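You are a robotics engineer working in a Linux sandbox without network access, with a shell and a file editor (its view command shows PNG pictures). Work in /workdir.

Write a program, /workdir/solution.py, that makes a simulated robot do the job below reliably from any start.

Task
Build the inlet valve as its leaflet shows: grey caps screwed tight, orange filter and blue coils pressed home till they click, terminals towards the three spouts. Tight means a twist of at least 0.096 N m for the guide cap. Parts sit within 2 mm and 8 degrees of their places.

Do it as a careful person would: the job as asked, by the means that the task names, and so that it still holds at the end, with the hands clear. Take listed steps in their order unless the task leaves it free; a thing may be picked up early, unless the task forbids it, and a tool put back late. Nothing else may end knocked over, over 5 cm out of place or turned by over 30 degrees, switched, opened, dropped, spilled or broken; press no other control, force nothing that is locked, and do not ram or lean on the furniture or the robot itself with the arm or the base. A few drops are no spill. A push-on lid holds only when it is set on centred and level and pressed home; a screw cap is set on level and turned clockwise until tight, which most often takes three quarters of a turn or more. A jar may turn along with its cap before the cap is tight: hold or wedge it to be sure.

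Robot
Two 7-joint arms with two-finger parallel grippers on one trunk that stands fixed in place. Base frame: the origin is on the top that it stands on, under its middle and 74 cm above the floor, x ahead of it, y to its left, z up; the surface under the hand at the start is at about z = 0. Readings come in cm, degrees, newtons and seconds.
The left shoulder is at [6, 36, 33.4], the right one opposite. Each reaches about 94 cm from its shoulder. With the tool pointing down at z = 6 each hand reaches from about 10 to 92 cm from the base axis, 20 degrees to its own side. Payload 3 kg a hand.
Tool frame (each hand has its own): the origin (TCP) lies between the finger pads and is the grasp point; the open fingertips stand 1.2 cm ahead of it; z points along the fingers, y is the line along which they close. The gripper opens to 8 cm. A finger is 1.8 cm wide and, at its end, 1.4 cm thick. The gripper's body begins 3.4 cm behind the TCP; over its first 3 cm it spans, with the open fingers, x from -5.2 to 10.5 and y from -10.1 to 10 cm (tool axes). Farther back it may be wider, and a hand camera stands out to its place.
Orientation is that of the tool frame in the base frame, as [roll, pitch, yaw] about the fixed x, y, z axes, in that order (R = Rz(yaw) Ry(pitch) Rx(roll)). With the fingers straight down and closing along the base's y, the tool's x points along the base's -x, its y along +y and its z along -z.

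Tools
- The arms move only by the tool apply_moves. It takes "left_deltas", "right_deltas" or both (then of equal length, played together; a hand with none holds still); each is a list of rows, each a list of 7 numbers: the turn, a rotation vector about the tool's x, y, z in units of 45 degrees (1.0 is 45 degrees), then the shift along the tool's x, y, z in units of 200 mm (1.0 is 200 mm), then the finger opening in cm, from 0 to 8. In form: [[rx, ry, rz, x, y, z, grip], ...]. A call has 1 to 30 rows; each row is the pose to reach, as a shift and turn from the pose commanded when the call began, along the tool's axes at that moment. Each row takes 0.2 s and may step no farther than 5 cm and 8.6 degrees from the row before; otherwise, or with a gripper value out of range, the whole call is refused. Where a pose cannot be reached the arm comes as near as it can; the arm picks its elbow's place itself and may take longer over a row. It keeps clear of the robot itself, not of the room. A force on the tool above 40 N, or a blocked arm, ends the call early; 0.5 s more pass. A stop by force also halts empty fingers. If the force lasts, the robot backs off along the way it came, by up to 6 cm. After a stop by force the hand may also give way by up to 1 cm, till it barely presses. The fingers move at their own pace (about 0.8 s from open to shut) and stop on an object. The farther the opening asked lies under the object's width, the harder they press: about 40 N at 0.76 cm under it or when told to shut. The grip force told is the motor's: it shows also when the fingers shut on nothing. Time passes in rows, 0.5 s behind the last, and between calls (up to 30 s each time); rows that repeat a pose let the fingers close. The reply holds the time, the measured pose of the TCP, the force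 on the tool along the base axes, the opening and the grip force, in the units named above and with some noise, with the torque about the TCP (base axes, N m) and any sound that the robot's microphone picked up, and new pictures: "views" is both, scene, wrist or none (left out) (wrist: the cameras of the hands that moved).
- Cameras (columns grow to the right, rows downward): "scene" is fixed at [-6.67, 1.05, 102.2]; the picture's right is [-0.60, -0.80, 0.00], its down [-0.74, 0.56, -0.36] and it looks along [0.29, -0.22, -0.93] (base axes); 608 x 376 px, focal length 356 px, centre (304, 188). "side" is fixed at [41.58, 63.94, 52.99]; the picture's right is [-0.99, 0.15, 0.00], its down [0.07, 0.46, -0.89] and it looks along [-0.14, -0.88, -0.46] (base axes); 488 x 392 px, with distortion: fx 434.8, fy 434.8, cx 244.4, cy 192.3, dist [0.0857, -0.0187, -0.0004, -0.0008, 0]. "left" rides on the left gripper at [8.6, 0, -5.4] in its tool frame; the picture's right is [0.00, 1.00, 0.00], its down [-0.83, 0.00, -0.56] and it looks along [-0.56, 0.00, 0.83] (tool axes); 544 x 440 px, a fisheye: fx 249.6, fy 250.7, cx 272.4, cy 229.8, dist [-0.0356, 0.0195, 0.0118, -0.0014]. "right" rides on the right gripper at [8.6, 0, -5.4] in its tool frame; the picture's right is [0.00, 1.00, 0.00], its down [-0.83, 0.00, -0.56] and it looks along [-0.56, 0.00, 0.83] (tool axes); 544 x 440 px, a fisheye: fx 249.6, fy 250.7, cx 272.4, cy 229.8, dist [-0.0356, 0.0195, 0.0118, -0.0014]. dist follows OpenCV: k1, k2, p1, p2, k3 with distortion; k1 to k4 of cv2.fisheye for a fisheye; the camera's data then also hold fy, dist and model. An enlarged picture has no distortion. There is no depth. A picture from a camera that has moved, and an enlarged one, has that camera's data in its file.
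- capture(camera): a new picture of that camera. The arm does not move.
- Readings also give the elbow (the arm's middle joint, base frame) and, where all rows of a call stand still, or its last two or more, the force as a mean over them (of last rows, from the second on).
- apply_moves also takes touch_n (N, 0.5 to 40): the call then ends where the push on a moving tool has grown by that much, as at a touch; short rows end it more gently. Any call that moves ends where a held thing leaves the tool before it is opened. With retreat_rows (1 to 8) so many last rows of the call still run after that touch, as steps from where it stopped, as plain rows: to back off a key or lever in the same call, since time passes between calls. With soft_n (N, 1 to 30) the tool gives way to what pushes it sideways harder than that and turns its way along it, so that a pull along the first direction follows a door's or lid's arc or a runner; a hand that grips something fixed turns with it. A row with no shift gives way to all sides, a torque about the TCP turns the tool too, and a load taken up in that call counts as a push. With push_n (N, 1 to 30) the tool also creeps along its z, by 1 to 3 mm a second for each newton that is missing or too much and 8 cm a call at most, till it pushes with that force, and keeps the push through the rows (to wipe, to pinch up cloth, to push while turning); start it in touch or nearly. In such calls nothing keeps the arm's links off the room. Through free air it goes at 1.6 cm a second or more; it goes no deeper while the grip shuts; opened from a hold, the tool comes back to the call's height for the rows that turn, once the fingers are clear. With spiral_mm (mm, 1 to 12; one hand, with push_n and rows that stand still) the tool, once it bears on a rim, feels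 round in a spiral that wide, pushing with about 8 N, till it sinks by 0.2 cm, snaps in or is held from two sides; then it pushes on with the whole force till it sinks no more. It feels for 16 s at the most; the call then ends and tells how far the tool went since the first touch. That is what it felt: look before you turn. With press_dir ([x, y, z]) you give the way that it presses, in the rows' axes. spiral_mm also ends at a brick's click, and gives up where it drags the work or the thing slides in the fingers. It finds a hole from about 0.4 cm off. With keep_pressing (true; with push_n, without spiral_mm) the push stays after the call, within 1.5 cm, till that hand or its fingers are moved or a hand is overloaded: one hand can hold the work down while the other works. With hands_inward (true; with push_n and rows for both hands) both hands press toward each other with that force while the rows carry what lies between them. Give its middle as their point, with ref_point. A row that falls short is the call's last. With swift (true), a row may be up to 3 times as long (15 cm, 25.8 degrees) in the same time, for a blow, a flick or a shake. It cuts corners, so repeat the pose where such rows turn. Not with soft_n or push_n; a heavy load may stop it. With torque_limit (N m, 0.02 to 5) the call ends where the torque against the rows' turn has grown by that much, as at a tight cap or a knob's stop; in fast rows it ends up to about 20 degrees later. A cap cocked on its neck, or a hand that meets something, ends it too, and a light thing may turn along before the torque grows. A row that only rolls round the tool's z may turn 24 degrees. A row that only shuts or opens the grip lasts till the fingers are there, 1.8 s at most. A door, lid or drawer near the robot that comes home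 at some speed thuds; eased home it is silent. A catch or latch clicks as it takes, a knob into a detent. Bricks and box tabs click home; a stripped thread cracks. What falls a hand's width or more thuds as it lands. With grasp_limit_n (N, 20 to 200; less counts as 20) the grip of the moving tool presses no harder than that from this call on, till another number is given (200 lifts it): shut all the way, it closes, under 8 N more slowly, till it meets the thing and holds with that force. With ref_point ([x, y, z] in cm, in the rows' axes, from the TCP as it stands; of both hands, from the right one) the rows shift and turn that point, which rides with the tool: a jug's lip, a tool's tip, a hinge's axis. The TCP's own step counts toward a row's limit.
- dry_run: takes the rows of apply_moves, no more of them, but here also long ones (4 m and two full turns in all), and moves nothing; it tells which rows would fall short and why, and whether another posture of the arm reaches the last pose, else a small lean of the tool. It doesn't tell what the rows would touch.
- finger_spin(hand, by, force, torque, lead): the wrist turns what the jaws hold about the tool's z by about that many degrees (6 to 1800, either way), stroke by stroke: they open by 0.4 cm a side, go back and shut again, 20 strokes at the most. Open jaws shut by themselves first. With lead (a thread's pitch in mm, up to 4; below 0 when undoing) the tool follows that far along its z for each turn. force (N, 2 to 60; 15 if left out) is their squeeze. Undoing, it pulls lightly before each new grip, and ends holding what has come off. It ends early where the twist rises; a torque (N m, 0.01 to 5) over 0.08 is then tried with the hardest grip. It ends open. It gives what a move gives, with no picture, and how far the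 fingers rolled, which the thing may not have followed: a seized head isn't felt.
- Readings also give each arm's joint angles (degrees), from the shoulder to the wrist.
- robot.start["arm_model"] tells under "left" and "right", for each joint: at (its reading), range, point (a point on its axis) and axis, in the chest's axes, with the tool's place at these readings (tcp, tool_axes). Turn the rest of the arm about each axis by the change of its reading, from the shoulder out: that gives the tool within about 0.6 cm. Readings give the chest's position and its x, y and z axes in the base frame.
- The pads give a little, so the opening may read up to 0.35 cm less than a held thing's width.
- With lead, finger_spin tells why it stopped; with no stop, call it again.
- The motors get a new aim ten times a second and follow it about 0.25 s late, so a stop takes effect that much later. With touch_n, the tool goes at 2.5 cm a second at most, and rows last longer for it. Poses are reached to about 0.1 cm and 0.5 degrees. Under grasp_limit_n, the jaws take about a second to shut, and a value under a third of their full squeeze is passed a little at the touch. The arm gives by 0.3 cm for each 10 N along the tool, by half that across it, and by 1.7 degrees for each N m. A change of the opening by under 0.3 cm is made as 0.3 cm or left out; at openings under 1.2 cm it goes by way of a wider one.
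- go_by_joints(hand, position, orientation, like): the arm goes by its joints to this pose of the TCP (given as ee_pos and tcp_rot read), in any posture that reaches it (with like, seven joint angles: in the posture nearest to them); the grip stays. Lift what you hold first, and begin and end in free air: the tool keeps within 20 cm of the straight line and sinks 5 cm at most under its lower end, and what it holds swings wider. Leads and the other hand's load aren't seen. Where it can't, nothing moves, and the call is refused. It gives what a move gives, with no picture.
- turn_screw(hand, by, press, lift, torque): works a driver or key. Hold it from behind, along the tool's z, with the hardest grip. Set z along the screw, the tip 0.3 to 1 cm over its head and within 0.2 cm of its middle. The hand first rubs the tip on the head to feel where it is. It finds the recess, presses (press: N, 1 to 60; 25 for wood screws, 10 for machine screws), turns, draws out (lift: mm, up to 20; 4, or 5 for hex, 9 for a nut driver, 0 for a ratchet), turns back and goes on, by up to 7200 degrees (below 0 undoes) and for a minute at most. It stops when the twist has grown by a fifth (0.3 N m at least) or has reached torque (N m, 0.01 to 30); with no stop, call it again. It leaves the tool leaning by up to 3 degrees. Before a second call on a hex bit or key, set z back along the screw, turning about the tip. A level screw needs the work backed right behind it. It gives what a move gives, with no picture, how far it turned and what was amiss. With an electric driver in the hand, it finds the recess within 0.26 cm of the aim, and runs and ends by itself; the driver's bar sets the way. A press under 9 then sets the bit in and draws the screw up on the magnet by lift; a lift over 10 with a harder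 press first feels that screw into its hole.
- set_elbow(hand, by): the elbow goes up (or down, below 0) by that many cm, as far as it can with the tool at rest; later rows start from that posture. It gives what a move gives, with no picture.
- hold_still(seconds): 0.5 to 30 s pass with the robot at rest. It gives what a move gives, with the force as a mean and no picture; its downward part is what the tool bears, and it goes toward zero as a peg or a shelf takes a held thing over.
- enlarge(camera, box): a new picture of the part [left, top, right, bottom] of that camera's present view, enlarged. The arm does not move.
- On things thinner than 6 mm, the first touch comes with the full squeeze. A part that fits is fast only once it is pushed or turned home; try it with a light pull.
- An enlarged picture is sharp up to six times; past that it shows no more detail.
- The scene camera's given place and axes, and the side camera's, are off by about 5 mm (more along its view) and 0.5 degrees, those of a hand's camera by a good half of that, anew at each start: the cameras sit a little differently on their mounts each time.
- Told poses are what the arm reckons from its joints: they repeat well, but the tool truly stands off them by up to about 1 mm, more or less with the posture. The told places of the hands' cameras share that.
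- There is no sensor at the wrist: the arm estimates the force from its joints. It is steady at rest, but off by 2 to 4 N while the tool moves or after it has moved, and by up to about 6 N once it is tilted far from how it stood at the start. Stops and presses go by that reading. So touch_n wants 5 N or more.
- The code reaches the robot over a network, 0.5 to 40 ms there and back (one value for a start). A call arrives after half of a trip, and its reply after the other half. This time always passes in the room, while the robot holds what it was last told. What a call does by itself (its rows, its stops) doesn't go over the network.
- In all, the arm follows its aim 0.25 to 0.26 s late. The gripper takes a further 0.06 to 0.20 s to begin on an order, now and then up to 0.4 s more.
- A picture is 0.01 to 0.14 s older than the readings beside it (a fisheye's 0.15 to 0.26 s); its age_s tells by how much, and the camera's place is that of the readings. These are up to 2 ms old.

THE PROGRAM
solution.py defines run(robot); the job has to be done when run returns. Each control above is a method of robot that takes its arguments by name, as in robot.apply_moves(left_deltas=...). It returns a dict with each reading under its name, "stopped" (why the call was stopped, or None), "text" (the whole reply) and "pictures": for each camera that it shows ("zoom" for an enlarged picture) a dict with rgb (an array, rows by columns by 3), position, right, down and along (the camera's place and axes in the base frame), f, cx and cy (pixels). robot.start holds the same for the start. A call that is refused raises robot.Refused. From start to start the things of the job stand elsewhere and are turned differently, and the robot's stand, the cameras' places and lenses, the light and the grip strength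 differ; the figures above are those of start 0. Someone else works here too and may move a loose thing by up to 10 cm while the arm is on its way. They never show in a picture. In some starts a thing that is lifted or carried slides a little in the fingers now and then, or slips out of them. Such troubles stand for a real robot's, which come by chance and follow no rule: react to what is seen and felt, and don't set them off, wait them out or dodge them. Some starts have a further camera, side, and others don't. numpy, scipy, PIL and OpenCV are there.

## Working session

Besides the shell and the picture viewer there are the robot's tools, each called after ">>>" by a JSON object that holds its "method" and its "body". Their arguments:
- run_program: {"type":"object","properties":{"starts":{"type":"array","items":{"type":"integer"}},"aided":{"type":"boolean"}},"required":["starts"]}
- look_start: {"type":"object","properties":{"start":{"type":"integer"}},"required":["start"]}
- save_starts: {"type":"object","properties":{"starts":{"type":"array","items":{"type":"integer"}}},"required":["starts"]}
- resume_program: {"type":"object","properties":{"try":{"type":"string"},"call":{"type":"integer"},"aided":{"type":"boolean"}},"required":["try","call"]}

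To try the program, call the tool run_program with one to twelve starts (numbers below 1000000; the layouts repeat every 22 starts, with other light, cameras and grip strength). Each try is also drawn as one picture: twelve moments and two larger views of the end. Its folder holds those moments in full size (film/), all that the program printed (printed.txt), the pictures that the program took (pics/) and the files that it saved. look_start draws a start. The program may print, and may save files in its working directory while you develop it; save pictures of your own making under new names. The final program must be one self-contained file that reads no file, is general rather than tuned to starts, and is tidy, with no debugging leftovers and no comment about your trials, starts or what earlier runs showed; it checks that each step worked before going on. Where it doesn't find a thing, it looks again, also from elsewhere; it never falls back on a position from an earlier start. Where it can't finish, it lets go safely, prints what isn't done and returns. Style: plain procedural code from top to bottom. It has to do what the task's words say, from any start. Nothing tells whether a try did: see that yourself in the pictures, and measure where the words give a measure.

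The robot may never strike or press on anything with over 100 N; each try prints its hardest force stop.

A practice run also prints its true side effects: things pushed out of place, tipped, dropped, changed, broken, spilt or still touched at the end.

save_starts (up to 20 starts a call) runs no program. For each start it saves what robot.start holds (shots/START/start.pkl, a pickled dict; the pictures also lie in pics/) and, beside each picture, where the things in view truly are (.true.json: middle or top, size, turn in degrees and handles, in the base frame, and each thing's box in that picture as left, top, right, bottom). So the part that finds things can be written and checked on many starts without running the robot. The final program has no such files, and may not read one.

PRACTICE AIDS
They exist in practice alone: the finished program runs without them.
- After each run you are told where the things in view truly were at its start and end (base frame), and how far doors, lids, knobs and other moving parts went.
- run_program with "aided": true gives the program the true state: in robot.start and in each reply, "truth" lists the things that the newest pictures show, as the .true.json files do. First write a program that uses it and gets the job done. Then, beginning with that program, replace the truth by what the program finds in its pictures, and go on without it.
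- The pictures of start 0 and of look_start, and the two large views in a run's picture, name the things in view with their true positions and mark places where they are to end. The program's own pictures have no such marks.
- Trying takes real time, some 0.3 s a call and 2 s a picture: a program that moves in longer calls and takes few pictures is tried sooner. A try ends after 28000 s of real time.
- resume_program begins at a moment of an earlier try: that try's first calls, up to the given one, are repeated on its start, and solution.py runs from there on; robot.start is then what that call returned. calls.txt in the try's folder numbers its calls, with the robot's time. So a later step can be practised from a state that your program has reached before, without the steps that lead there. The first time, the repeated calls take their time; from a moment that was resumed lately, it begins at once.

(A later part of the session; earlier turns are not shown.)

```bash
cd /workdir; sed -n 280,326p src/a_geometry.py; cat src/c_camera.py src/d_vision.py
```

```text
    x4 = -unit(span - dot(span, z5)[:, None] * z5)
    z4 = np.cross(x4, z5)
    z3, x3 = s4 * x4 + c4 * z5, c4 * x4 - s4 * z5
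    angles = np.stack([np.arctan2(shoulder_side * z3[:, 1], shoulder_side * z3[:, 0]),
                       shoulder_side * np.arccos(np.clip(z3[:, 2], -1, 1)),
                       np.arctan2(-shoulder_side * z4[:, 2], -shoulder_side * x3[:, 2]), t4,
                       np.arctan2(-dot(x5, z4), dot(x5, x4)), t6 - np.pi, t7[:, 0]], 1)
    joints = (np.degrees(angles) * joint_signs(hand) + 180) % 360 - 180
    joints[:, 6] = last
    return joints[leeway(joints) > 0]


def leeway(joints):
    """How far the tightest joint is from the end of its range."""
    return np.minimum(joints - LIMITS[:, 0], LIMITS[:, 1] - joints).min(-1)


def jacobians(hand, axes, origins):
    """How the tool moves for each joint; a radian of its turn counts as 20 cm."""
    spins = axes[..., 2] * joint_signs(hand)[:, None]
    return np.concatenate([np.cross(spins, origins[:, 6:] - origins), 20 * spins], -1)


def follow(hand, joints, goal):
    """Where postures end when the tool goes straight to a pose nearby, and how far each falls short."""
    for _ in range(4):
        axes, origins = link_frames(hand, joints)
        spin = np.cross(axes[:, 6].transpose(0, 2, 1), goal[:3, :3].T).sum(1) / 2
        short = np.hstack([goal[:3, 3] - origins[:, 6], 20 * spin])
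        rates = jacobians(hand, axes, origins)
        step = rates @ np.linalg.solve(rates.transpose(0, 2, 1) @ rates + 0.5 * np.eye(6), short[..., None])
        joints = joints + np.degrees(np.clip(step[..., 0], -0.3, 0.3))
    return joints, norm(short, axis=1)


def tool(hand):
    return pose(now[hand + "_ee_pos"], Rotation.from_euler("xyz", now[hand + "_tcp_rot"], degrees=True).as_matrix())


def joints_of(hand):
    return np.array(now[hand + "_joint angles"], float)


def other(hand):
    return HANDS[1 - HANDS.index(hand)]




# ---------------------------------------------------------------- cameras

def view_of(picture, hand):
    """A hand camera's picture with the pose at which the camera is told to be."""
    told = pose(picture["position"], np.column_stack([picture[axis] for axis in ("right", "down", "along")]))
    return dict(picture, hand=hand, told=told, tool=tool(hand), opening=now[hand + "_opening"])


def camera_of(view):
    return view["told"] @ mount[view["hand"]]


def pixels(view, points, camera=None):
    """Where points of the base frame show in a picture."""
    camera = camera_of(view) if camera is None else camera
    local = (points - camera[:3, 3]) @ camera[:3, :3]
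    if view.get("model") == "fisheye":
        angle = np.minimum(np.arctan2(np.hypot(local[..., :1], local[..., 1:2]), local[..., 2:]), 1.5)
        flat = unit(local[..., :2]) * angle * np.polyval([*view["dist"][::-1], 1], angle ** 2)
    else:
        flat = local[..., :2] / np.maximum(local[..., 2:], 0.1)
    return flat * (view["f"], view.get("fy", view["f"])) + (view["cx"], view["cy"])


def sample(image, places):
    """The image's values at a grid of pixel places, zero outside of it."""
    if not places.size:
        return np.zeros(places.shape[:2] + image.shape[2:])
    return cv2.remap(image, places.astype(np.float32), None, cv2.INTER_LINEAR)


def let_settle():
    """Waits till a picture shows the arm at rest."""
    if not now["settled"]:
        command("hold_still", seconds=0.5)


def wide_view(hand):
    let_settle()
    view = view_of(command("capture", camera=hand)["pictures"][hand], hand)
    if hand not in bench_tint:
        learn_bench_tint(view)
    return view


def close_view(hand, point, radius):
    """An enlarged picture of what lies within a radius of a point."""
    let_settle()
    lens = lenses[hand]
    camera = tool(hand) @ inv(lens["tool"]) @ lens["told"] @ mount[hand]
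    half = lens["f"] * np.arctan(radius / norm(point - camera[:3, 3]))
    size = np.array(lens["rgb"].shape[1::-1]) - 1.0
    centre = np.clip(pixels(lens, point, camera), half, size - half)
    return view_of(command("enlarge", camera=hand, box=[*map(float, centre - half), *map(float, centre + half)])
                   ["pictures"]["zoom"], hand)


# ---------------------------------------------------------------- colours and edges

def tints(view):
    """For each pixel its brightness, how green and how warm it is, all as logarithms."""
    red, green, blue = np.moveaxis(np.log(cv2.GaussianBlur(view["rgb"].astype(np.float32), (0, 0), 1.2) + 4), -1, 0)
    return green, green - (red + blue) / 2, (red - blue) / 2


def learn_bench_tint(view):
    """Takes the green of the bench from a wide view, with the grey gripper at its lower edge for comparison."""
    bright, green, warm = tints(view)
    rows, columns = bright.shape
    gripper = np.s_[rows - 25:rows - 5, columns // 2 - 50:columns // 2 + 50]
    chosen = (green > np.median(green[gripper]) + 0.05) & (np.abs(warm - np.median(warm[gripper])) < 0.2) & (bright > 3.4)
    bench_tint[view["hand"]] = np.median(green[chosen]), np.median(warm[chosen])


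def above(values, limit, softness):
    return 0.5 + 0.5 * np.tanh((values - limit) / softness)


def colour_maps(view):
    """How much each pixel looks like each of the colours; PLAIN is anything but the bench."""
    if "colours" not in view:
        bright, green, warm = tints(view)
        warm = warm - bench_tint[view["hand"]][1]
        green = green - bench_tint[view["hand"]][0] - 0.1 * warm
        blue, reddish = above(-warm, 0.17, 0.05), above(warm, 0.26, 0.04)
        pale = (1 - blue) * (1 - reddish)
        top = pale * above(-np.abs(green - 0.02), -0.07, 0.02) * above(bright, 3.0, 0.2)
        share = cv2.blur(top, (91, 91)) + 1e-3
        bright = bright - (cv2.blur(top * bright, (91, 91)) + 1e-3 * np.median(bright)) / share
        orange = reddish * above(-green, 0.14, 0.05)
        light = above(bright, 0.4, 0.15)
        view["colours"] = np.stack([1 - top, (pale - top) * (1 - light), (1 - top) * above(-bright, 0.35, 0.2),
                                    (pale - top) * above(bright, 0.15, 0.15), orange, blue, reddish - orange, top])
    return view["colours"]


def slopes(view, scale, blur):
    """The picture's gradients across and down, for brightness and tint."""
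    small = cv2.resize(view["rgb"].astype(np.float32), None, fx=scale, fy=scale, interpolation=cv2.INTER_AREA)
    logs = np.log(cv2.GaussianBlur(small, (0, 0), blur) + 12)
    mean = logs.mean(-1, keepdims=True)
    mixed = mean + 2.5 * (logs - mean)
    return cv2.Sobel(mixed, -1, 1, 0, scale=1 / 8), cv2.Sobel(mixed, -1, 0, 1, scale=1 / 8)


def edge_maps(view, scale):
    """How plainly an edge passes near each pixel, for eight directions."""
    across, down = slopes(view, scale, 0.6)
    xx, xy, yy = dot(across, across), dot(across, down), dot(down, down)
    total = xx + yy + 2 * np.median(xx + yy) + 0.04 ** 2
    maps = [np.maximum((xx - yy) * np.cos(a) + 2 * xy * np.sin(a), 0) / total for a in np.arange(8) * np.pi / 4]
    return np.stack([cv2.GaussianBlur(layer.astype(np.float32) ** 2, (0, 0), 0.7) for layer in maps])


# ---------------------------------------------------------------- what a thing looks like

def hidden(points, eye, solids):
    """Which points the solids hide from the eye."""
    ways, gone = unit(eye - points), np.full(len(points), 0.04)
    covered, open_rays = np.zeros(len(points), bool), np.arange(len(points))
    for least_step in np.linspace(0.04, 0.35, 36):
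        if not len(open_rays):
            break
        gaps = distances(solids, points[open_rays] + gone[open_rays, None] * ways[open_rays]).min(-1)
        covered[open_rays] = gaps < -0.012
        gone[open_rays] += np.maximum(gaps, least_step)
        open_rays = open_rays[(gaps >= -0.012) & (gone[open_rays] < 12)]
    return covered


def outline(kind, eye, spacing):
    """The points and directions of the edges that are seen of a thing from a place in its own frame."""
    solids = SHAPES[kind][SHAPES[kind][:, 8] != ROUGH]
    rows = [edges_of(solids, spacing)]
    for x, y, hx, hy, radius, _, foot, top, _ in solids:
        away = np.hypot(eye[0] - x, eye[1] - y)
        if 0 < radius < away:
            for a in np.arctan2(eye[1] - y, eye[0] - x) + np.array([-1, 1]) * np.arccos(radius / away):
                c, s = np.cos(a), np.sin(a)
                rows.append([(x + radius * c + hx * np.sign(c), y + radius * s + hy * np.sign(s), z, 0, 0, 1)
                             for z in spread(foot, top, spacing)])
    rows = np.vstack(rows)
    rows = rows[np.abs(dot(rows[:, 3:], unit(eye - rows[:, :3]))) < 0.93]
    rows = rows[~hidden(rows[:, :3], eye, SHAPES[kind])]
    return rows[:, :3], rows[:, 3:]


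@lru_cache(maxsize=None)
def template(kind, eye):
    """A thing as seen from a place: its outline, and points of its faces and around it with their colours."""
    eye, size = np.array(eye), RADII[kind]
    toward = unit(MIDDLES[kind] - eye)
    side = unit(np.cross(toward, (0.3, 0.5, 0.81)))
    grid = np.linspace(-1.3 * size, 1.3 * size, 22)
    plane = (MIDDLES[kind] + grid[:, None, None] * side + grid[:, None] * np.cross(toward, side)).reshape(-1, 3)
    ways = unit(plane - eye)
    points, nearest = plane - 1.3 * size * ways, np.full(len(plane), np.inf)
    for _ in range(20):
        gaps = distances(SHAPES[kind], points)
        nearest = np.minimum(nearest, gaps.min(1))
        points = points + ways * np.clip(gaps.min(1), 0, size)[:, None]
    face, ring = nearest < 0.03, (nearest > 0.08 * size) & (nearest < 0.3 * size)
    colours = np.concatenate([SHAPES[kind][gaps.argmin(1)[face], 8] % ROUGH, np.full(ring.sum(), BENCH)])
    weights = np.concatenate([np.full(face.sum(), 0.35 / face.sum()), np.full(ring.sum(), 0.25 / ring.sum())])
    return *outline(kind, eye, 0.12 * np.sqrt(size) + 0.02 * size), np.vstack([points[face], plane[ring]]), colours, weights


def attitudes_of(*rests):
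    """For each tilt about y, roll about the thing's axis, range of yaw and handicap: the attitudes."""
    return [(turn(Z, yaw) @ turn(Y, tilt) @ turn(Z, roll), handicap)
            for tilt, roll, yaws, handicap in rests for yaw in range(0, yaws, 10)]


RESTS = {"filter": attitudes_of((0, 0, 180, 0), (79, 90, 360, 0.05), (79, 0, 360, 0.05), (109, 0, 360, 0.05),
                                (127, 90, 360, 0.05)),
         "diaphragm": attitudes_of((0, 0, 1, 0), (121, 0, 360, 0.05), (180, 0, 1, 0.05)),
         "plunger": attitudes_of((0, 0, 1, 0.05), (90, 0, 360, 0.05)),
         "cap": attitudes_of((0, 0, 1, 0), (110.5, 0, 360, 0), (95, 0, 360, 0.02)),
         "coil": attitudes_of((0, 0, 360, 0), (90, 90, 360, 0.05), (90, -90, 360, 0.05), (90, 180, 360, 0.05)),
         "rack": [(turn(Z, yaw), 0) for yaw in range(-90, 90, 5)],
         "valve": [(turn(Z, yaw), 0) for yaw in range(0, 360, 4)]}


def normals_of(view, points, ways):
    """Where edge points show in a picture, and the directions across the edge there."""
    places = pixels(view, points)
    along = unit(pixels(view, points + 0.01 * ways) - places)
    return places, np.column_stack([along[:, 1], -along[:, 0]])


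def search(view, kind, place, radius, floor=0.0):
    """The score and pose of the best match for a thing that rests within a radius of a place, at a floor's height."""
    eye = camera_of(view)[:3, 3]
    place = np.array([place[0], place[1], floor + HALVES[kind].min()])
    rate = (pixels(view, place + np.array([X, Y])) - pixels(view, place)).T
    zoom = np.sqrt(abs(np.linalg.det(rate)))
    scale = min(1.0, round(16 / np.sqrt(RADII[kind]) / zoom, 1) or 0.1)
    half = int(radius * zoom * scale) + 1
    if ("layers", scale) not in view:
        colours = [cv2.resize(layer, None, fx=scale, fy=scale, interpolation=cv2.INTER_AREA) for layer in colour_maps(view)]
        view["layers", scale] = np.vstack([colours, edge_maps(view, scale)]).astype(np.float32)
    padded = np.pad(view["layers", scale], [(0, 0)] + [(2 * half + 1, 2 * half + 1)] * 2)
    windows = np.lib.stride_tricks.sliding_window_view(padded, (2 * half + 1, 2 * half + 1), axis=(1, 2))
    best = -1.0, None
    for attitude, handicap in RESTS[kind]:
        frame = resting(kind, attitude, place, floor)
        towards = unit(carry(inv(frame), eye) - MIDDLES[kind])
        seen_from = MIDDLES[kind] + unit(np.round(towards * min(7, 14 / RADII[kind]))) * 2 ** (round(2 * np.log2(norm(eye - place))) / 2)
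        points, ways, faces, colours, weights = template(kind, tuple(seen_from))
        places, normals = normals_of(view, carry(frame, points), ways @ frame[:3, :3].T)
        layers = np.concatenate([8 + np.round(np.arctan2(normals[:, 1], normals[:, 0]) * 8 / np.pi) % 8,
                                 np.where((colours == BENCH) & (floor > 0), PLAIN, colours)])
        places = (np.vstack([places, pixels(view, carry(frame, faces))]) + 0.5) * scale + half + 1
        u, v = np.clip(places, 0, np.array(windows.shape[2:0:-1]) - 1).astype(int).T
        weights = np.concatenate([np.full(len(points), 0.6 / len(points)), weights]).astype(np.float32)
        scores = np.tensordot(weights, windows[layers.astype(int), v, u], 1) - handicap
        if scores.max() > best[0]:
            shift = (np.array(np.unravel_index(scores.argmax(), scores.shape))[::-1] - half) / scale
            best = scores.max(), pose((*np.linalg.solve(rate, shift), 0)) @ frame
    return best


# ---------------------------------------------------------------- fitting a thing to its edges

def edge_offsets(view, places, normals, width):
    """How far along each normal the likeliest edge lies, and how much it is trusted."""
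    if "slopes" not in view:
        view["slopes"] = np.dstack(slopes(view, 1, 1.2))
        view["grain"] = 2 * np.median(norm(view["slopes"], axis=-1)) + 0.004
    offsets = np.linspace(-2.5, 2.5, 41) * width
    along = np.column_stack([-normals[:, 1], normals[:, 0]])
    probes = places[:, None] + offsets[:, None] * normals[:, None]
    found = sum(sample(view["slopes"], probes + step * along[:, None]) for step in (-2, 0, 2)) / 3
    across, down = found[..., :3], found[..., 3:]
    strength = norm(across * normals[:, None, :1] + down * normals[:, None, 1:], axis=-1)
    aslant = norm(across * along[:, None, :1] + down * along[:, None, 1:], axis=-1)
    before, here, after = strength[:, :-2], strength[:, 1:-1], strength[:, 2:]
    plain = (here > before) & (here >= after) & (here > 2 * aslant[:, 1:-1]) & (here > view["grain"])
    appeal = plain * np.sqrt(here) * np.exp(-0.5 * (offsets[1:-1] / width) ** 2)
    chosen = np.arange(len(places)), appeal.argmax(1)
    peak = 0.5 * (before - after)[chosen] / np.minimum((before - 2 * here + after)[chosen], -1e-9)
    trust = plain[chosen] * np.minimum(1, here[chosen] / (5 * view["grain"]))
    return offsets[1:-1][chosen[1]] + np.clip(peak, -1, 1) * width / 8, trust


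def seen_edges(view, thing):
    """The edges of a thing that a picture shows, with the gripper and the things around it in the way."""
    eye, kind = camera_of(view)[:3, 3], thing["kind"]
    points, ways = outline(kind, carry(inv(thing["pose"]), eye), 0.07 * np.sqrt(RADII[kind]))
    placed = carry(thing["pose"], points)
    places = pixels(view, placed)
    shown = ((places > 3) & (places < np.array(view["rgb"].shape[1::-1]) - 4)).all(1)
    covers = [(hand_solids(view["opening"])[:7], view["tool"])] + [
        (SHAPES[near["kind"]], near["pose"]) for near in things
        if near is not thing and norm(middle(near) - middle(thing)) < RADII[kind] + RADII[near["kind"]] + 2]
    for solids, frame in covers:
        shown[shown] = ~hidden(carry(inv(frame), placed[shown]), carry(inv(frame), eye), solids)
    return points[shown], ways[shown]


def small_change(values):
    return pose(values[:3]) @ turn(values[3:6], 1)


def fit(views, thing, leeways, widths=(0.2, 0.12, 0.07, 0.04, 0.03), axes=np.eye(3), camera_leeways=(0,) * 6):
    """Moves a thing's pose onto its edges in the pictures and tells what share of them is then met.

    The leeways are how far it is likely to be off in shift and turn along the given axes, and how much
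    it may be squashed along their y. With camera leeways the mount of the camera is fitted too.
    """
    hand, pivot = views[0]["hand"], pose(middle(thing), axes)
    local, first_mount = inv(pivot) @ thing["pose"], mount[hand]
    sizes = np.array([*leeways, 0][:7] + [*camera_leeways], float)
    steps = 0.01 * np.diag(sizes)[sizes > 0]
    values = np.zeros(len(sizes))

    def placed(trial):
        return pivot @ small_change(trial) @ np.diag([1, 1 + trial[6], 1, 1]) @ local, first_mount @ small_change(trial[7:])

    for number, width in enumerate(widths):
        if number % 3 == 0:
            edges = [seen_edges(view, thing) for view in views]
        for _ in range(3):
            trials = [placed(values + step) for step in steps]
            rates, misses, trusts = [], [], []
            for view, (points, ways) in zip(views, edges):
                zoom = view["f"] / norm(pivot[:3, 3] - view["told"][:3, 3])
                band = max(width * zoom, 1.2)
                places, normals = normals_of(view, carry(thing["pose"], points), ways @ thing["pose"][:3, :3].T)
                offsets, trust = edge_offsets(view, places, normals, band)
                rates.append(np.transpose([dot(pixels(view, carry(frame, points), view["told"] @ lens) - places, normals)
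                                           for frame, lens in trials]) / (0.01 * band))
                misses.append(offsets / band)
                trusts.append(trust)
            rates, misses, trusts = map(np.concatenate, (rates, misses, trusts))
            weighted = rates.T * 0.3 * trusts / (1 + (misses / 0.7) ** 2)
            values = values + 100 * steps.T @ np.linalg.solve(weighted @ rates + np.eye(len(steps)),
                                                              weighted @ misses - values[sizes > 0] / sizes[sizes > 0])
            thing["pose"], mount[hand] = placed(values)
    thing["pose"] = pivot @ small_change(values) @ local
    return np.sum((trusts > 0) & (np.abs(misses) < 1.3)) / (len(misses) + 5)


def best_fit(view, thing, shifts, leeways, **options):
    """The share and the pose of the best of the fits that begin with the thing shifted so; the first is favoured."""
    first, results = thing["pose"], []
    for shift in shifts:
        thing["pose"] = pose(shift) @ first
        results.append((fit([view], thing, leeways, **options), thing["pose"]))
    thing["pose"] = first
    return max(results, key=lambda result: result[0] - 0.1 * norm(result[1][:3, 3] - first[:3, 3]))
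```

```bash
cd /workdir; cat src/e_survey.py src/f_plan.py
```

```text
# ---------------------------------------------------------------- taking stock of the bench

COUNTS = {"valve": 1, "rack": 1, "coil": 3, "filter": 1, "cap": 3, "diaphragm": 3, "plunger": 3}
CLUES = {"valve": LIGHT, "rack": WOOD, "coil": BLUE, "filter": ORANGE, "cap": GREY, "diaphragm": GREY, "plunger": PLAIN}
RACK_HOLES = ((-4.2, 0, 0.3), (0, 0, 0.3), (4.2, 0, 0.3))
GOOD_MATCH = 0.6
ON_BENCH = (0.5, 0.5, 0.01, 0.1, 0.1, 8)
POSTS = ((34, 10), (29, -14), (34, -38), (29, -62))
OTHER_POSTS = ((24, -50), (40, -26), (24, -2), (38, 22))
OUTLOOKS = ((54, -48, 0), (54, -18, 0), (54, 12, 0), (34, 30, 90))  # x, y and yaw of a tool that looks back aslant


def all_of(kind):
    return [thing for thing in things if thing["kind"] == kind]


def forget(thing):
    things[:] = [known for known in things if known is not thing]


def map_grid(step, height=0.0):
    xs, ys = (np.arange(0, count, step) for count in MAP_CELLS[:2])
    return MAP_CORNER + np.stack(np.meshgrid(xs, ys, [height], indexing="ij"), -1)[:, :, 0]


def likely_places(view, kind):
    """The places where a picture shows a blob of the thing's colour and size with some bench around it."""
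    grid, size = map_grid(0.4, HALVES[kind].min()), RADII[kind] / 0.4
    places = pixels(view, grid)
    clue, top = (sample(colour_maps(view)[colour], places) for colour in (CLUES[kind], BENCH))
    blob = cv2.GaussianBlur(clue, (0, 0), size / 4) - cv2.GaussianBlur(clue, (0, 0), size)
    peaks = (blob == ndimage.maximum_filter(blob, int(size) + 1)) & (blob > 0.2)
    return grid[peaks & (cv2.GaussianBlur(top, (0, 0), 1.3 * size) > 0.15)]


def find(kind, views):
    """Adds the best matches in these pictures to the things known, as many as are missing."""
    if len(all_of(kind)) >= COUNTS[kind]:
        return
    matches = [(*search(view, kind, place, 0.5 * RADII[kind] + 0.3), view)
               for view in views for place in likely_places(view, kind)
               if not any(norm(middle(thing) - place) < HALVES[thing["kind"]].min() + 0.6 for thing in things
                          if thing["kind"] != "valve")]
    for score, frame, view in sorted(matches, key=lambda match: -match[0]):
        thing = dict(kind=kind, pose=frame, floor=0.0)
        if score > GOOD_MATCH and len(all_of(kind)) < COUNTS[kind] and not any(
                norm(middle(thing) - middle(known)) < 1.5 for known in things):
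            fit([view], thing, ON_BENCH, widths=(0.3, 0.2, 0.1))
            things.append(thing)


def clear_map():
    """Begins the map anew: whatever has not been seen is taken to be in the way."""
    bench["heights"] = np.where(distances(SHAPES["stand"], map_grid(1)).min(-1) < 6, 0, TALLEST)
    bench["bare"] = np.zeros(MAP_CELLS[:2], bool)


def draw_map(views):
    """Carves the room above the bench by the rays that reach it, and sets the walls where the bench ends."""
    grid, heights = map_grid(1), bench["heights"]
    for view in views:
        bare = cv2.morphologyEx((colour_maps(view)[BENCH] > 0.7).astype(np.uint8), cv2.MORPH_OPEN, np.ones((3, 3)))
        _, labels, stats, _ = cv2.connectedComponentsWithStats(bare, connectivity=4)
        bare = bare * (stats[:, cv2.CC_STAT_AREA] > 600)[labels]
        bench["bare"] |= sample(cv2.erode(bare, np.ones((3, 3))), pixels(view, grid)) > 0
        for thing in things:
            hull = cv2.convexHull(pixels(view, carry(thing["pose"], HULLS[thing["kind"]])).round().astype(np.int32))
            cv2.fillConvexPoly(bare, hull, 1)
            cv2.polylines(bare, [hull], True, 1, 9)
        passed = cv2.erode(cv2.dilate(bare, np.ones((5, 5))), np.ones((9, 9)))
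        for height in range(TALLEST):
            heights[(sample(passed, pixels(view, grid + height * Z)) > 0) & (heights > height)] = height
    bench["distance"] = ndimage.distance_transform_edt(heights[..., None] <= np.arange(MAP_CELLS[2])) - 0.5
    arms = np.vstack([balls_at(hand, posture)[0] for hand in HANDS for posture in (joints_of(hand), PARKED)])
    bench["side wall"] = grid[0, bench["bare"].sum(0) > 10, 1].min(initial=arms[:, 1].min() - 5) - 1
    bench["far wall"] = grid[bench["bare"].sum(1) > 10, 0, 0].max(initial=arms[:, 0].max() + 8)


def look_from(frames):
    """Takes a hand to one of these poses, the earlier the better, and maps what it sees; None if it can't."""
    post = cheapest([dict(cost=number // 2, hand=hand, way=[frame])
                     for hand in usable or HANDS for number, frame in enumerate(frames)],
                    lambda act: add_way(act, [(0, act["way"])]))
    if post is None:
        return None
    try:
        travel(post["hand"], post["posture"])
    except Trouble as trouble:
        print(trouble)
        return None
    bench["views"].append(wide_view(post["hand"]))
    draw_map(bench["views"][-1:])
    return post["hand"]


def scan(posts):
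    """Looks straight down at the bench from over these places, and returns the enlarged pictures."""
    attitudes = [pointing_down(yaw, -CAMERA_SLANT) for yaw in (0, 180, 90, 270)]
    views = []
    for x, y in posts:
        if y > bench["side wall"] - 6:
            y = max(y, bench["side wall"] + 17)
            hand = look_from([pose((x, y, 42) - carry(attitude, CAMERA)) @ attitude for attitude in attitudes])
            if hand:
                views += [close_view(hand, np.array([x + ahead, y, 0.0]), 16) for ahead in (-12, 12)]
    return views


def calibrate(hand):
    """Finds how a camera sits on its hand by turning the wrist over the valve, or else over the rack."""
    options = [dict(cost=(HOVER - height) / 4 + 6 * (thing["kind"] == "rack"), hand=hand, thing=thing,
                    way=[pose(thing["pose"][:3, 3] + height * Z) @ pointing_down(yaw) @ pose(-back * X) for back in (0, 7, 0)])
               for thing in all_of("valve") + all_of("rack") for height in HOVERS for yaw in range(0, 360, 30)]
    post = cheapest(options, lambda act: add_way(act, [(0, act["way"])]))
    if post is None:
        return False
    thing, views = post["thing"], []
    rolls = sorted((-165, -45, 75), key=lambda roll: -abs(roll - post["posture"][6]))
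    for roll in rolls:
        travel(hand, np.append(post["posture"][:6], roll))
        if hand not in bench_tint:
            wide_view(hand)
        views.append(close_view(hand, middle(thing), 8.5))
    travel(hand, post["posture"])
    move(hand, post["way"][1])
    views.append(close_view(hand, middle(thing), 8.5))
    return fit(views, thing, (0.7, 0.7, 0.02, 0.1, 0.1, 2), widths=(0.7, 0.5, 0.3, 0.2, 0.12, 0.07, 0.04, 0.03),
               camera_leeways=(0.3,) * 6) > 0.4


def take_stock():
    """Finds the valve, the rack and the parts, maps what else is there, and calibrates the cameras."""
    bench["views"], views = [], []
    clear_map()
    draw_map([])
    for posts in (POSTS, OTHER_POSTS):
        if not (all_of("valve") and all_of("rack")):
            views += scan(posts)
            find("valve", bench["views"])
            find("rack", bench["views"])
    if not (all_of("valve") and all_of("rack")):
        raise Trouble("the valve or the plungers' rack is not to be seen")
    draw_map(bench["views"])
    for x, y, yaw in OUTLOOKS:
        look_from([pose((x - back, max(y, bench["side wall"] + 15), 40)) @ pointing_down(yaw) for back in (0, 2, 4, 6, 8)])
    usable.extend([hand for hand in sorted(HANDS, key=change_cost) if calibrate(hand)])
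    rack = all_of("rack")[0]
    fit([min(views, key=lambda view: norm(pixels(view, middle(rack)) - view["rgb"].shape[0] / 2))], rack, ON_BENCH,
        widths=(0.5, 0.3, 0.2, 0.1))
    things.extend(dict(kind="plunger", pose=rack["pose"] @ pose(hole), floor=hole[2]) for hole in RACK_HOLES)
    for kind in COUNTS:
        find(kind, views)
    clear_map()
    draw_map(bench["views"])


def look_for(kind):
    """Looks for the parts of a kind that are missing: around where one was last, then all over the bench."""
    for posts in ([bench.pop("last seen", middle(all_of("valve")[0]))[:2]], POSTS, OTHER_POSTS):
        if len(all_of(kind)) < COUNTS[kind]:
            views = scan(posts)
            for missing in COUNTS:
                find(missing, views)
            draw_map(bench["views"])
    if len(all_of(kind)) < COUNTS[kind]:
        raise Trouble(f"a {kind} is nowhere to be seen")


# ---------------------------------------------------------------- where the parts belong

# For each kind, in the leaflet's order: the height of its foot when it is home, how far above that it
# begins to enter, the push in N that takes it home, and the ways that it may be turned.
ANY_YAW = range(0, 360, 15)
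FITS = {"filter": dict(foot=3.1, entry=1.3, push=20, yaws=(90, 270)),
        "diaphragm": dict(foot=3.15, entry=0.45, push=0, yaws=ANY_YAW),
        "plunger": dict(foot=3.6, entry=0.85, push=0, yaws=ANY_YAW),
        "cap": dict(foot=2.9, entry=2.7, push=0, yaws=ANY_YAW),
        "coil": dict(foot=4.7, entry=2.85, push=30, yaws=(180,))}
PLACES = [("filter", INLET, 0.0)] + [(kind, 0.0, y) for kind in list(FITS)[1:] for y in sorted(SEATS, key=abs)]


def home_of(place, yaw=None):
    kind, x, y = place
    yaw = FITS[kind]["yaws"][0] if yaw is None else yaw
    return all_of("valve")[0]["pose"] @ pose((x, y, FITS[kind]["foot"])) @ turn(Z, yaw)


def part_at(place):
    return next((thing for thing in things if thing.get("place") == place), None)


def loose(kind):
    return [thing for thing in all_of(kind) if "place" not in thing]


def next_place():
    return next((place for place in PLACES if not part_at(place)), None)


def when_due(kind, planner, *arguments):
    """Makes a plan with the valve as it will stand when the turn of a kind of part has come."""
    count, due = len(things), list(FITS)[:list(FITS).index(kind) + 1]
    if kind != next_place()[0]:
        things.extend([dict(kind=place[0], pose=home_of(place)) for place in PLACES if place[0] in due and not part_at(place)])
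    plan = planner(*arguments)
    del things[count:]
    return plan


# ---------------------------------------------------------------- choosing how to take a part and where to put it

# A hold: its place on the part, the line along which the fingers close (None for any), the width between
# them, how far it lies ahead of the TCP, how far askew the fingers may come, and a handicap. With a
# handicap under 1 the part can be fitted. The cap's last hold pinches the edge of its skirt as it lies.
HOLDS = {"filter": [((0, 0, 2.45), Y, 0.4, 0.5, 0, 0), ((0, 0, 2.45), X, 1.5, 0.5, 0, 0.9), ((0, 0, 1.4), None, 2.4, 0.5, 0, 1)],
         "diaphragm": [((0, 0, 1.0), None, 1.2, 0.9, 0, 0), ((0, 0, 0.15), None, 2.4, 0.6, 0, 2)],
         "plunger": [((0, 0, 2.1), None, 0.7, 0.5, 45, 0)],
         "cap": [((0, 0, 3.25), None, 1.15, 0.5, 45, 0), ((0, 0, 0.6), None, 3.58, 0.6, 0, 2), ((-1.5, 0, 0.6), Z, 1.2, 0.9, 30, 2)],
         "coil": [((0, 0, 1.9), Y, 3.24, 0.6, 15, 0), ((0.25, 0, 2.2), X, 3.3, 0.97, 15, 3)]}
STEADY_TILT = {"filter": 22, "diaphragm": 45, "plunger": 8, "cap": 47, "coil": 25}  # from which it rights itself
LYING_TILT = {"filter": 79, "diaphragm": 121, "plunger": 90, "cap": 110.5, "coil": 90}
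LYING_COST = 10  # of a part that has to be taken once more to stand it up
PICK_LEANS = (0, 10, -10, 20, -20, 25, -30, -40, -50)
PUT_LEANS = range(-65, 30, 5)
RELEASE = 0.6  # by how much the fingers open to let go
fitting_costs = {}  # for each place and hold, what it costs the building hand to get there


def lowest_point(frame, opening):
    return (hand_model(round(opening, 1))[1] @ frame[2, :3]).min() + frame[2, 3]


def turn_onto(first, second):
    """The least turn that takes one direction to another."""
    return turn(unit(np.cross(first, second)), angle_between(first, second))


def grasps(part):
    """The poses in which the fingers would close on one of a part's holds, clear of the bench.

    Fingers that come askew turn the part into line as they close.
    """
    kind, axis = part["kind"], part["pose"][:3, 2]
    for number, (spot, across, width, depth, most_skew, handicap) in enumerate(HOLDS[kind]):
        centre = pose(carry(part["pose"], spot))
        lines = [np.cross(axis, Z) if across is None else part["pose"][:3, :3] @ across]
        lines, skews = [lines[0], -lines[0]], range(-most_skew, most_skew + 1, 15)
        if across is None and abs(axis[2]) > 0.9:
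            lines, skews = [turn(Z, yaw)[:3, 0] for yaw in ANY_YAW], (0,)
        for line, skew, lean in product(lines, skews, PICK_LEANS):
            goal = centre @ pointing_down(np.degrees(np.arctan2(line[1], line[0])) + 90 + skew, lean) @ pose(-depth * Z)
            back = max(0, 0.2 - lowest_point(goal, width)) / -goal[2, 2]
            if depth + back < 1.15 and abs(unit(line)[2]) < 0.4:
                goal = goal @ pose(-back * Z)
                gripped = centre @ turn_onto(line, goal[:3, 1]) @ inv(centre) @ part["pose"]
                yield dict(part=part, kind=kind, hold=number, width=width, goal=goal, inside=inv(goal) @ gripped,
                           span=width + angle_between(line, goal[:3, 1]) / 22, skew=skew,
                           cost=handicap + abs(lean) / 20 + abs(skew) / 8,
                           fits=handicap < 1 and lean == skew == 0 and tilt_of(part) < 15)


def add_room(act):
    """Chooses how wide to open for a grasp, and tells the cost of a tight way in."""
    kind, goal, others = act["kind"], act["goal"], [thing for thing in things if thing is not act["part"]]
    gripped = dict(kind=kind, pose=goal @ act["inside"])
    if gap_between(*hand_model(round(act["width"] + 0.3, 1)), goal, gripped) < 0.05 or (act["skew"] and any(
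            gap_between(SHAPES[kind], HULLS[kind], gripped["pose"], thing) < 0 for thing in others)):
        return np.inf
    least = np.inf
    for slack in (0.8, 0.5, 0.3):
        opening = act["span"] + 2 * slack
        gap = min(hand_gap(goal, opening, others), gap_between(*hand_model(round(opening, 1)), goal, act["part"]) + 0.05)
        cost = 8 * max(0, 0.6 - min(gap, slack)) if gap > 0.1 else np.inf
        if cost < least:
            least, act["opening"] = cost, opening
        if gap > slack - 0.3 or gap < -0.6:
            break
    return least


def plan_fitting(hand, grip, place, obstacles):
    """The act that takes a part, held so, to its place."""
    def add_gap(act):
        gap = hand_gap(act["goal"], grip["width"] + RELEASE, obstacles)
        return 2 * max(0, 0.5 - gap) if gap > 0.05 else np.inf

    homes = [home_of(place, yaw) for yaw in FITS[place[0]]["yaws"]]
    return cheapest([dict(cost=0, hand=hand, home=home, goal=home @ inv(grip["inside"]), target=home[:3, 3])
                     for home in homes], add_gap, add_sighting)


def plan_direct(parts, place):
    """The best grasp of one of these parts with which the building hand can fit it at once."""
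    def add_fitting(act):
        key = place, act["hold"], len(FITS[act["kind"]]["yaws"]) == 1 and act["inside"][0, 0] > 0
        if key not in fitting_costs:
            fitting = plan_fitting(act["hand"], act, place, all_of("valve"))
            fitting_costs[key] = fitting["cost"] / 2 if fitting else np.inf
        return fitting_costs[key]

    return cheapest([dict(grasp, hand=usable[0]) for part in parts for grasp in grasps(part) if grasp["fits"]],
                    add_fitting, add_room, add_descent)


def put_downs(grip):
    """The best ways to stand a part up that is held so, or else to lay it down: cost and tool pose."""
    kind, choices = grip["kind"], []
    for lean in PUT_LEANS:
        frame = resting(kind, pose(axes=(pointing_down(0, lean) @ grip["inside"])[:3, :3]), (0, 0))
        tilt, goal = angle_between(frame[:3, 2], Z), frame @ inv(grip["inside"])
        if lowest_point(goal, grip["width"]) > 0.15:
            lying = LYING_COST + abs(tilt - LYING_TILT[kind]) / 10
            choices.append((abs(lean) / 40 + (tilt / 10 if tilt <= STEADY_TILT[kind] else lying), goal))
    return sorted(choices, key=lambda choice: choice[0])[:4]


def plan_fetch(parts, standing=False):
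    """The best grasp, by either hand, with which to set one of these parts out anew, standing if that is asked."""
    def add_put_down(act):
        cost = min((cost for cost, _ in put_downs(act)), default=np.inf)
        return np.inf if standing and cost >= LYING_COST else cost

    return cheapest([dict(grasp, hand=hand, fits=False, cost=grasp["cost"] + (hand != usable[0]))
                     for part in parts for grasp in grasps(part) for hand in usable],
                    add_put_down, add_room, add_descent)


def free_spots():
    """Places on the bare bench, each with its cost, the roomiest near the valve first."""
    grid = map_grid(2)
    room = np.minimum(ndimage.distance_transform_edt(bench["bare"])[::2, ::2] + 4, free_space(grid + 4 * Z))
    for solids, frame in [(SHAPES["stand"], np.eye(4))] + [(SHAPES[thing["kind"]], thing["pose"]) for thing in things]:
        room = np.minimum(room, distances(solids, carry(inv(frame), grid + 0.5 * Z)).min(-1))
    cost = np.maximum(0, 10 - room) ** 2 / 10 + norm(grid - middle(all_of("valve")[0]), axis=-1) / 15
    cost[(room < 3.5) | ~ndimage.binary_erosion(bench["bare"], iterations=2)[::2, ::2]] = np.inf
    while np.isfinite(cost.min()):
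        best = np.unravel_index(cost.argmin(), cost.shape)
        yield cost[best], tuple(grid[best])
        cost[norm(grid - grid[best], axis=-1) < 3] = np.inf


@lru_cache(maxsize=None)
def ease_at(hand, spot):
    """What it costs a hand to come straight down to a spot of the bench."""
    act = cheapest([dict(cost=0, hand=hand, goal=pose(spot + 2 * Z) @ pointing_down(yaw)) for yaw in range(0, 360, 90)],
                   add_descent)
    return act["cost"] if act else np.inf


def settled(kind, frame):
    """The part as it will rest when it is let go in this pose."""
    axis = frame[:3, 2]
    attitude = turn_onto(axis, Z) @ pose(axes=frame[:3, :3])
    if angle_between(axis, Z) > STEADY_TILT[kind]:
        attitude = turn(Z, np.degrees(np.arctan2(axis[1], axis[0]))) @ turn(Y, LYING_TILT[kind])
    return dict(kind=kind, pose=resting(kind, attitude, carry(frame, MIDDLES[kind] / 2)), floor=0.0)


def plan_put_down():
    """The act that sets the held part down where it can be taken well for its next step."""
    hand, kind, known = held["hand"], held["kind"], {}
    place = next(place for place in PLACES if place[0] == kind and not part_at(place))

    def add_ease(act):
        return min(ease_at(usable[0], act["spot"]), 20) / 2 + min(ease_at(hand, act["spot"]), 12) / 2

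    def add_gap(act):
        gap = hand_gap(act["goal"], min(8, held["width"] + 2), things)
        return 2 * max(0, 1.5 - gap) if gap > 0.1 else np.inf

    def add_prospect(act):
        part = settled(kind, act["goal"] @ held["inside"])
        upright = tilt_of(part) < 1
        key = act["spot"], upright, not (upright and FITS[kind]["yaws"] is ANY_YAW) and act["yaw"]
        if key not in known:
            known[key] = when_due(kind, plan_direct, [part], place) if upright else when_due(kind, plan_fetch, [part], True)
        return known[key]["cost"] / 3 if known[key] else np.inf

    leans = put_downs(held)
    acts = [dict(cost=cost + more, hand=hand, goal=pose(spot) @ turn(Z, yaw) @ goal, spot=spot, yaw=yaw)
            for cost, spot in islice(free_spots(), 80) for more, goal in leans for yaw in range(0, 360, 30)]
    return cheapest(acts, add_ease, add_gap, add_descent, add_prospect) or cheapest(acts, add_gap, add_descent)


def choose_builder():
    """Puts first the hand that gets at all of the valve most easily."""
    def hardest(hand):
        acts = [cheapest([dict(cost=0, hand=hand, target=home_of(place)[:3, 3],
                               goal=pose(home_of(place)[:3, 3] + 2.5 * Z) @ pointing_down(yaw))
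                          for yaw in range(0, 360, 90)], add_sighting) for place in PLACES[:4]]
        return max(act["cost"] if act else np.inf for act in acts)

    costs = {hand: hardest(hand) for hand in usable}
    if not np.isfinite(list(costs.values())).any():
        raise Trouble("neither hand can work at the valve")
    usable.sort(key=costs.get)
```

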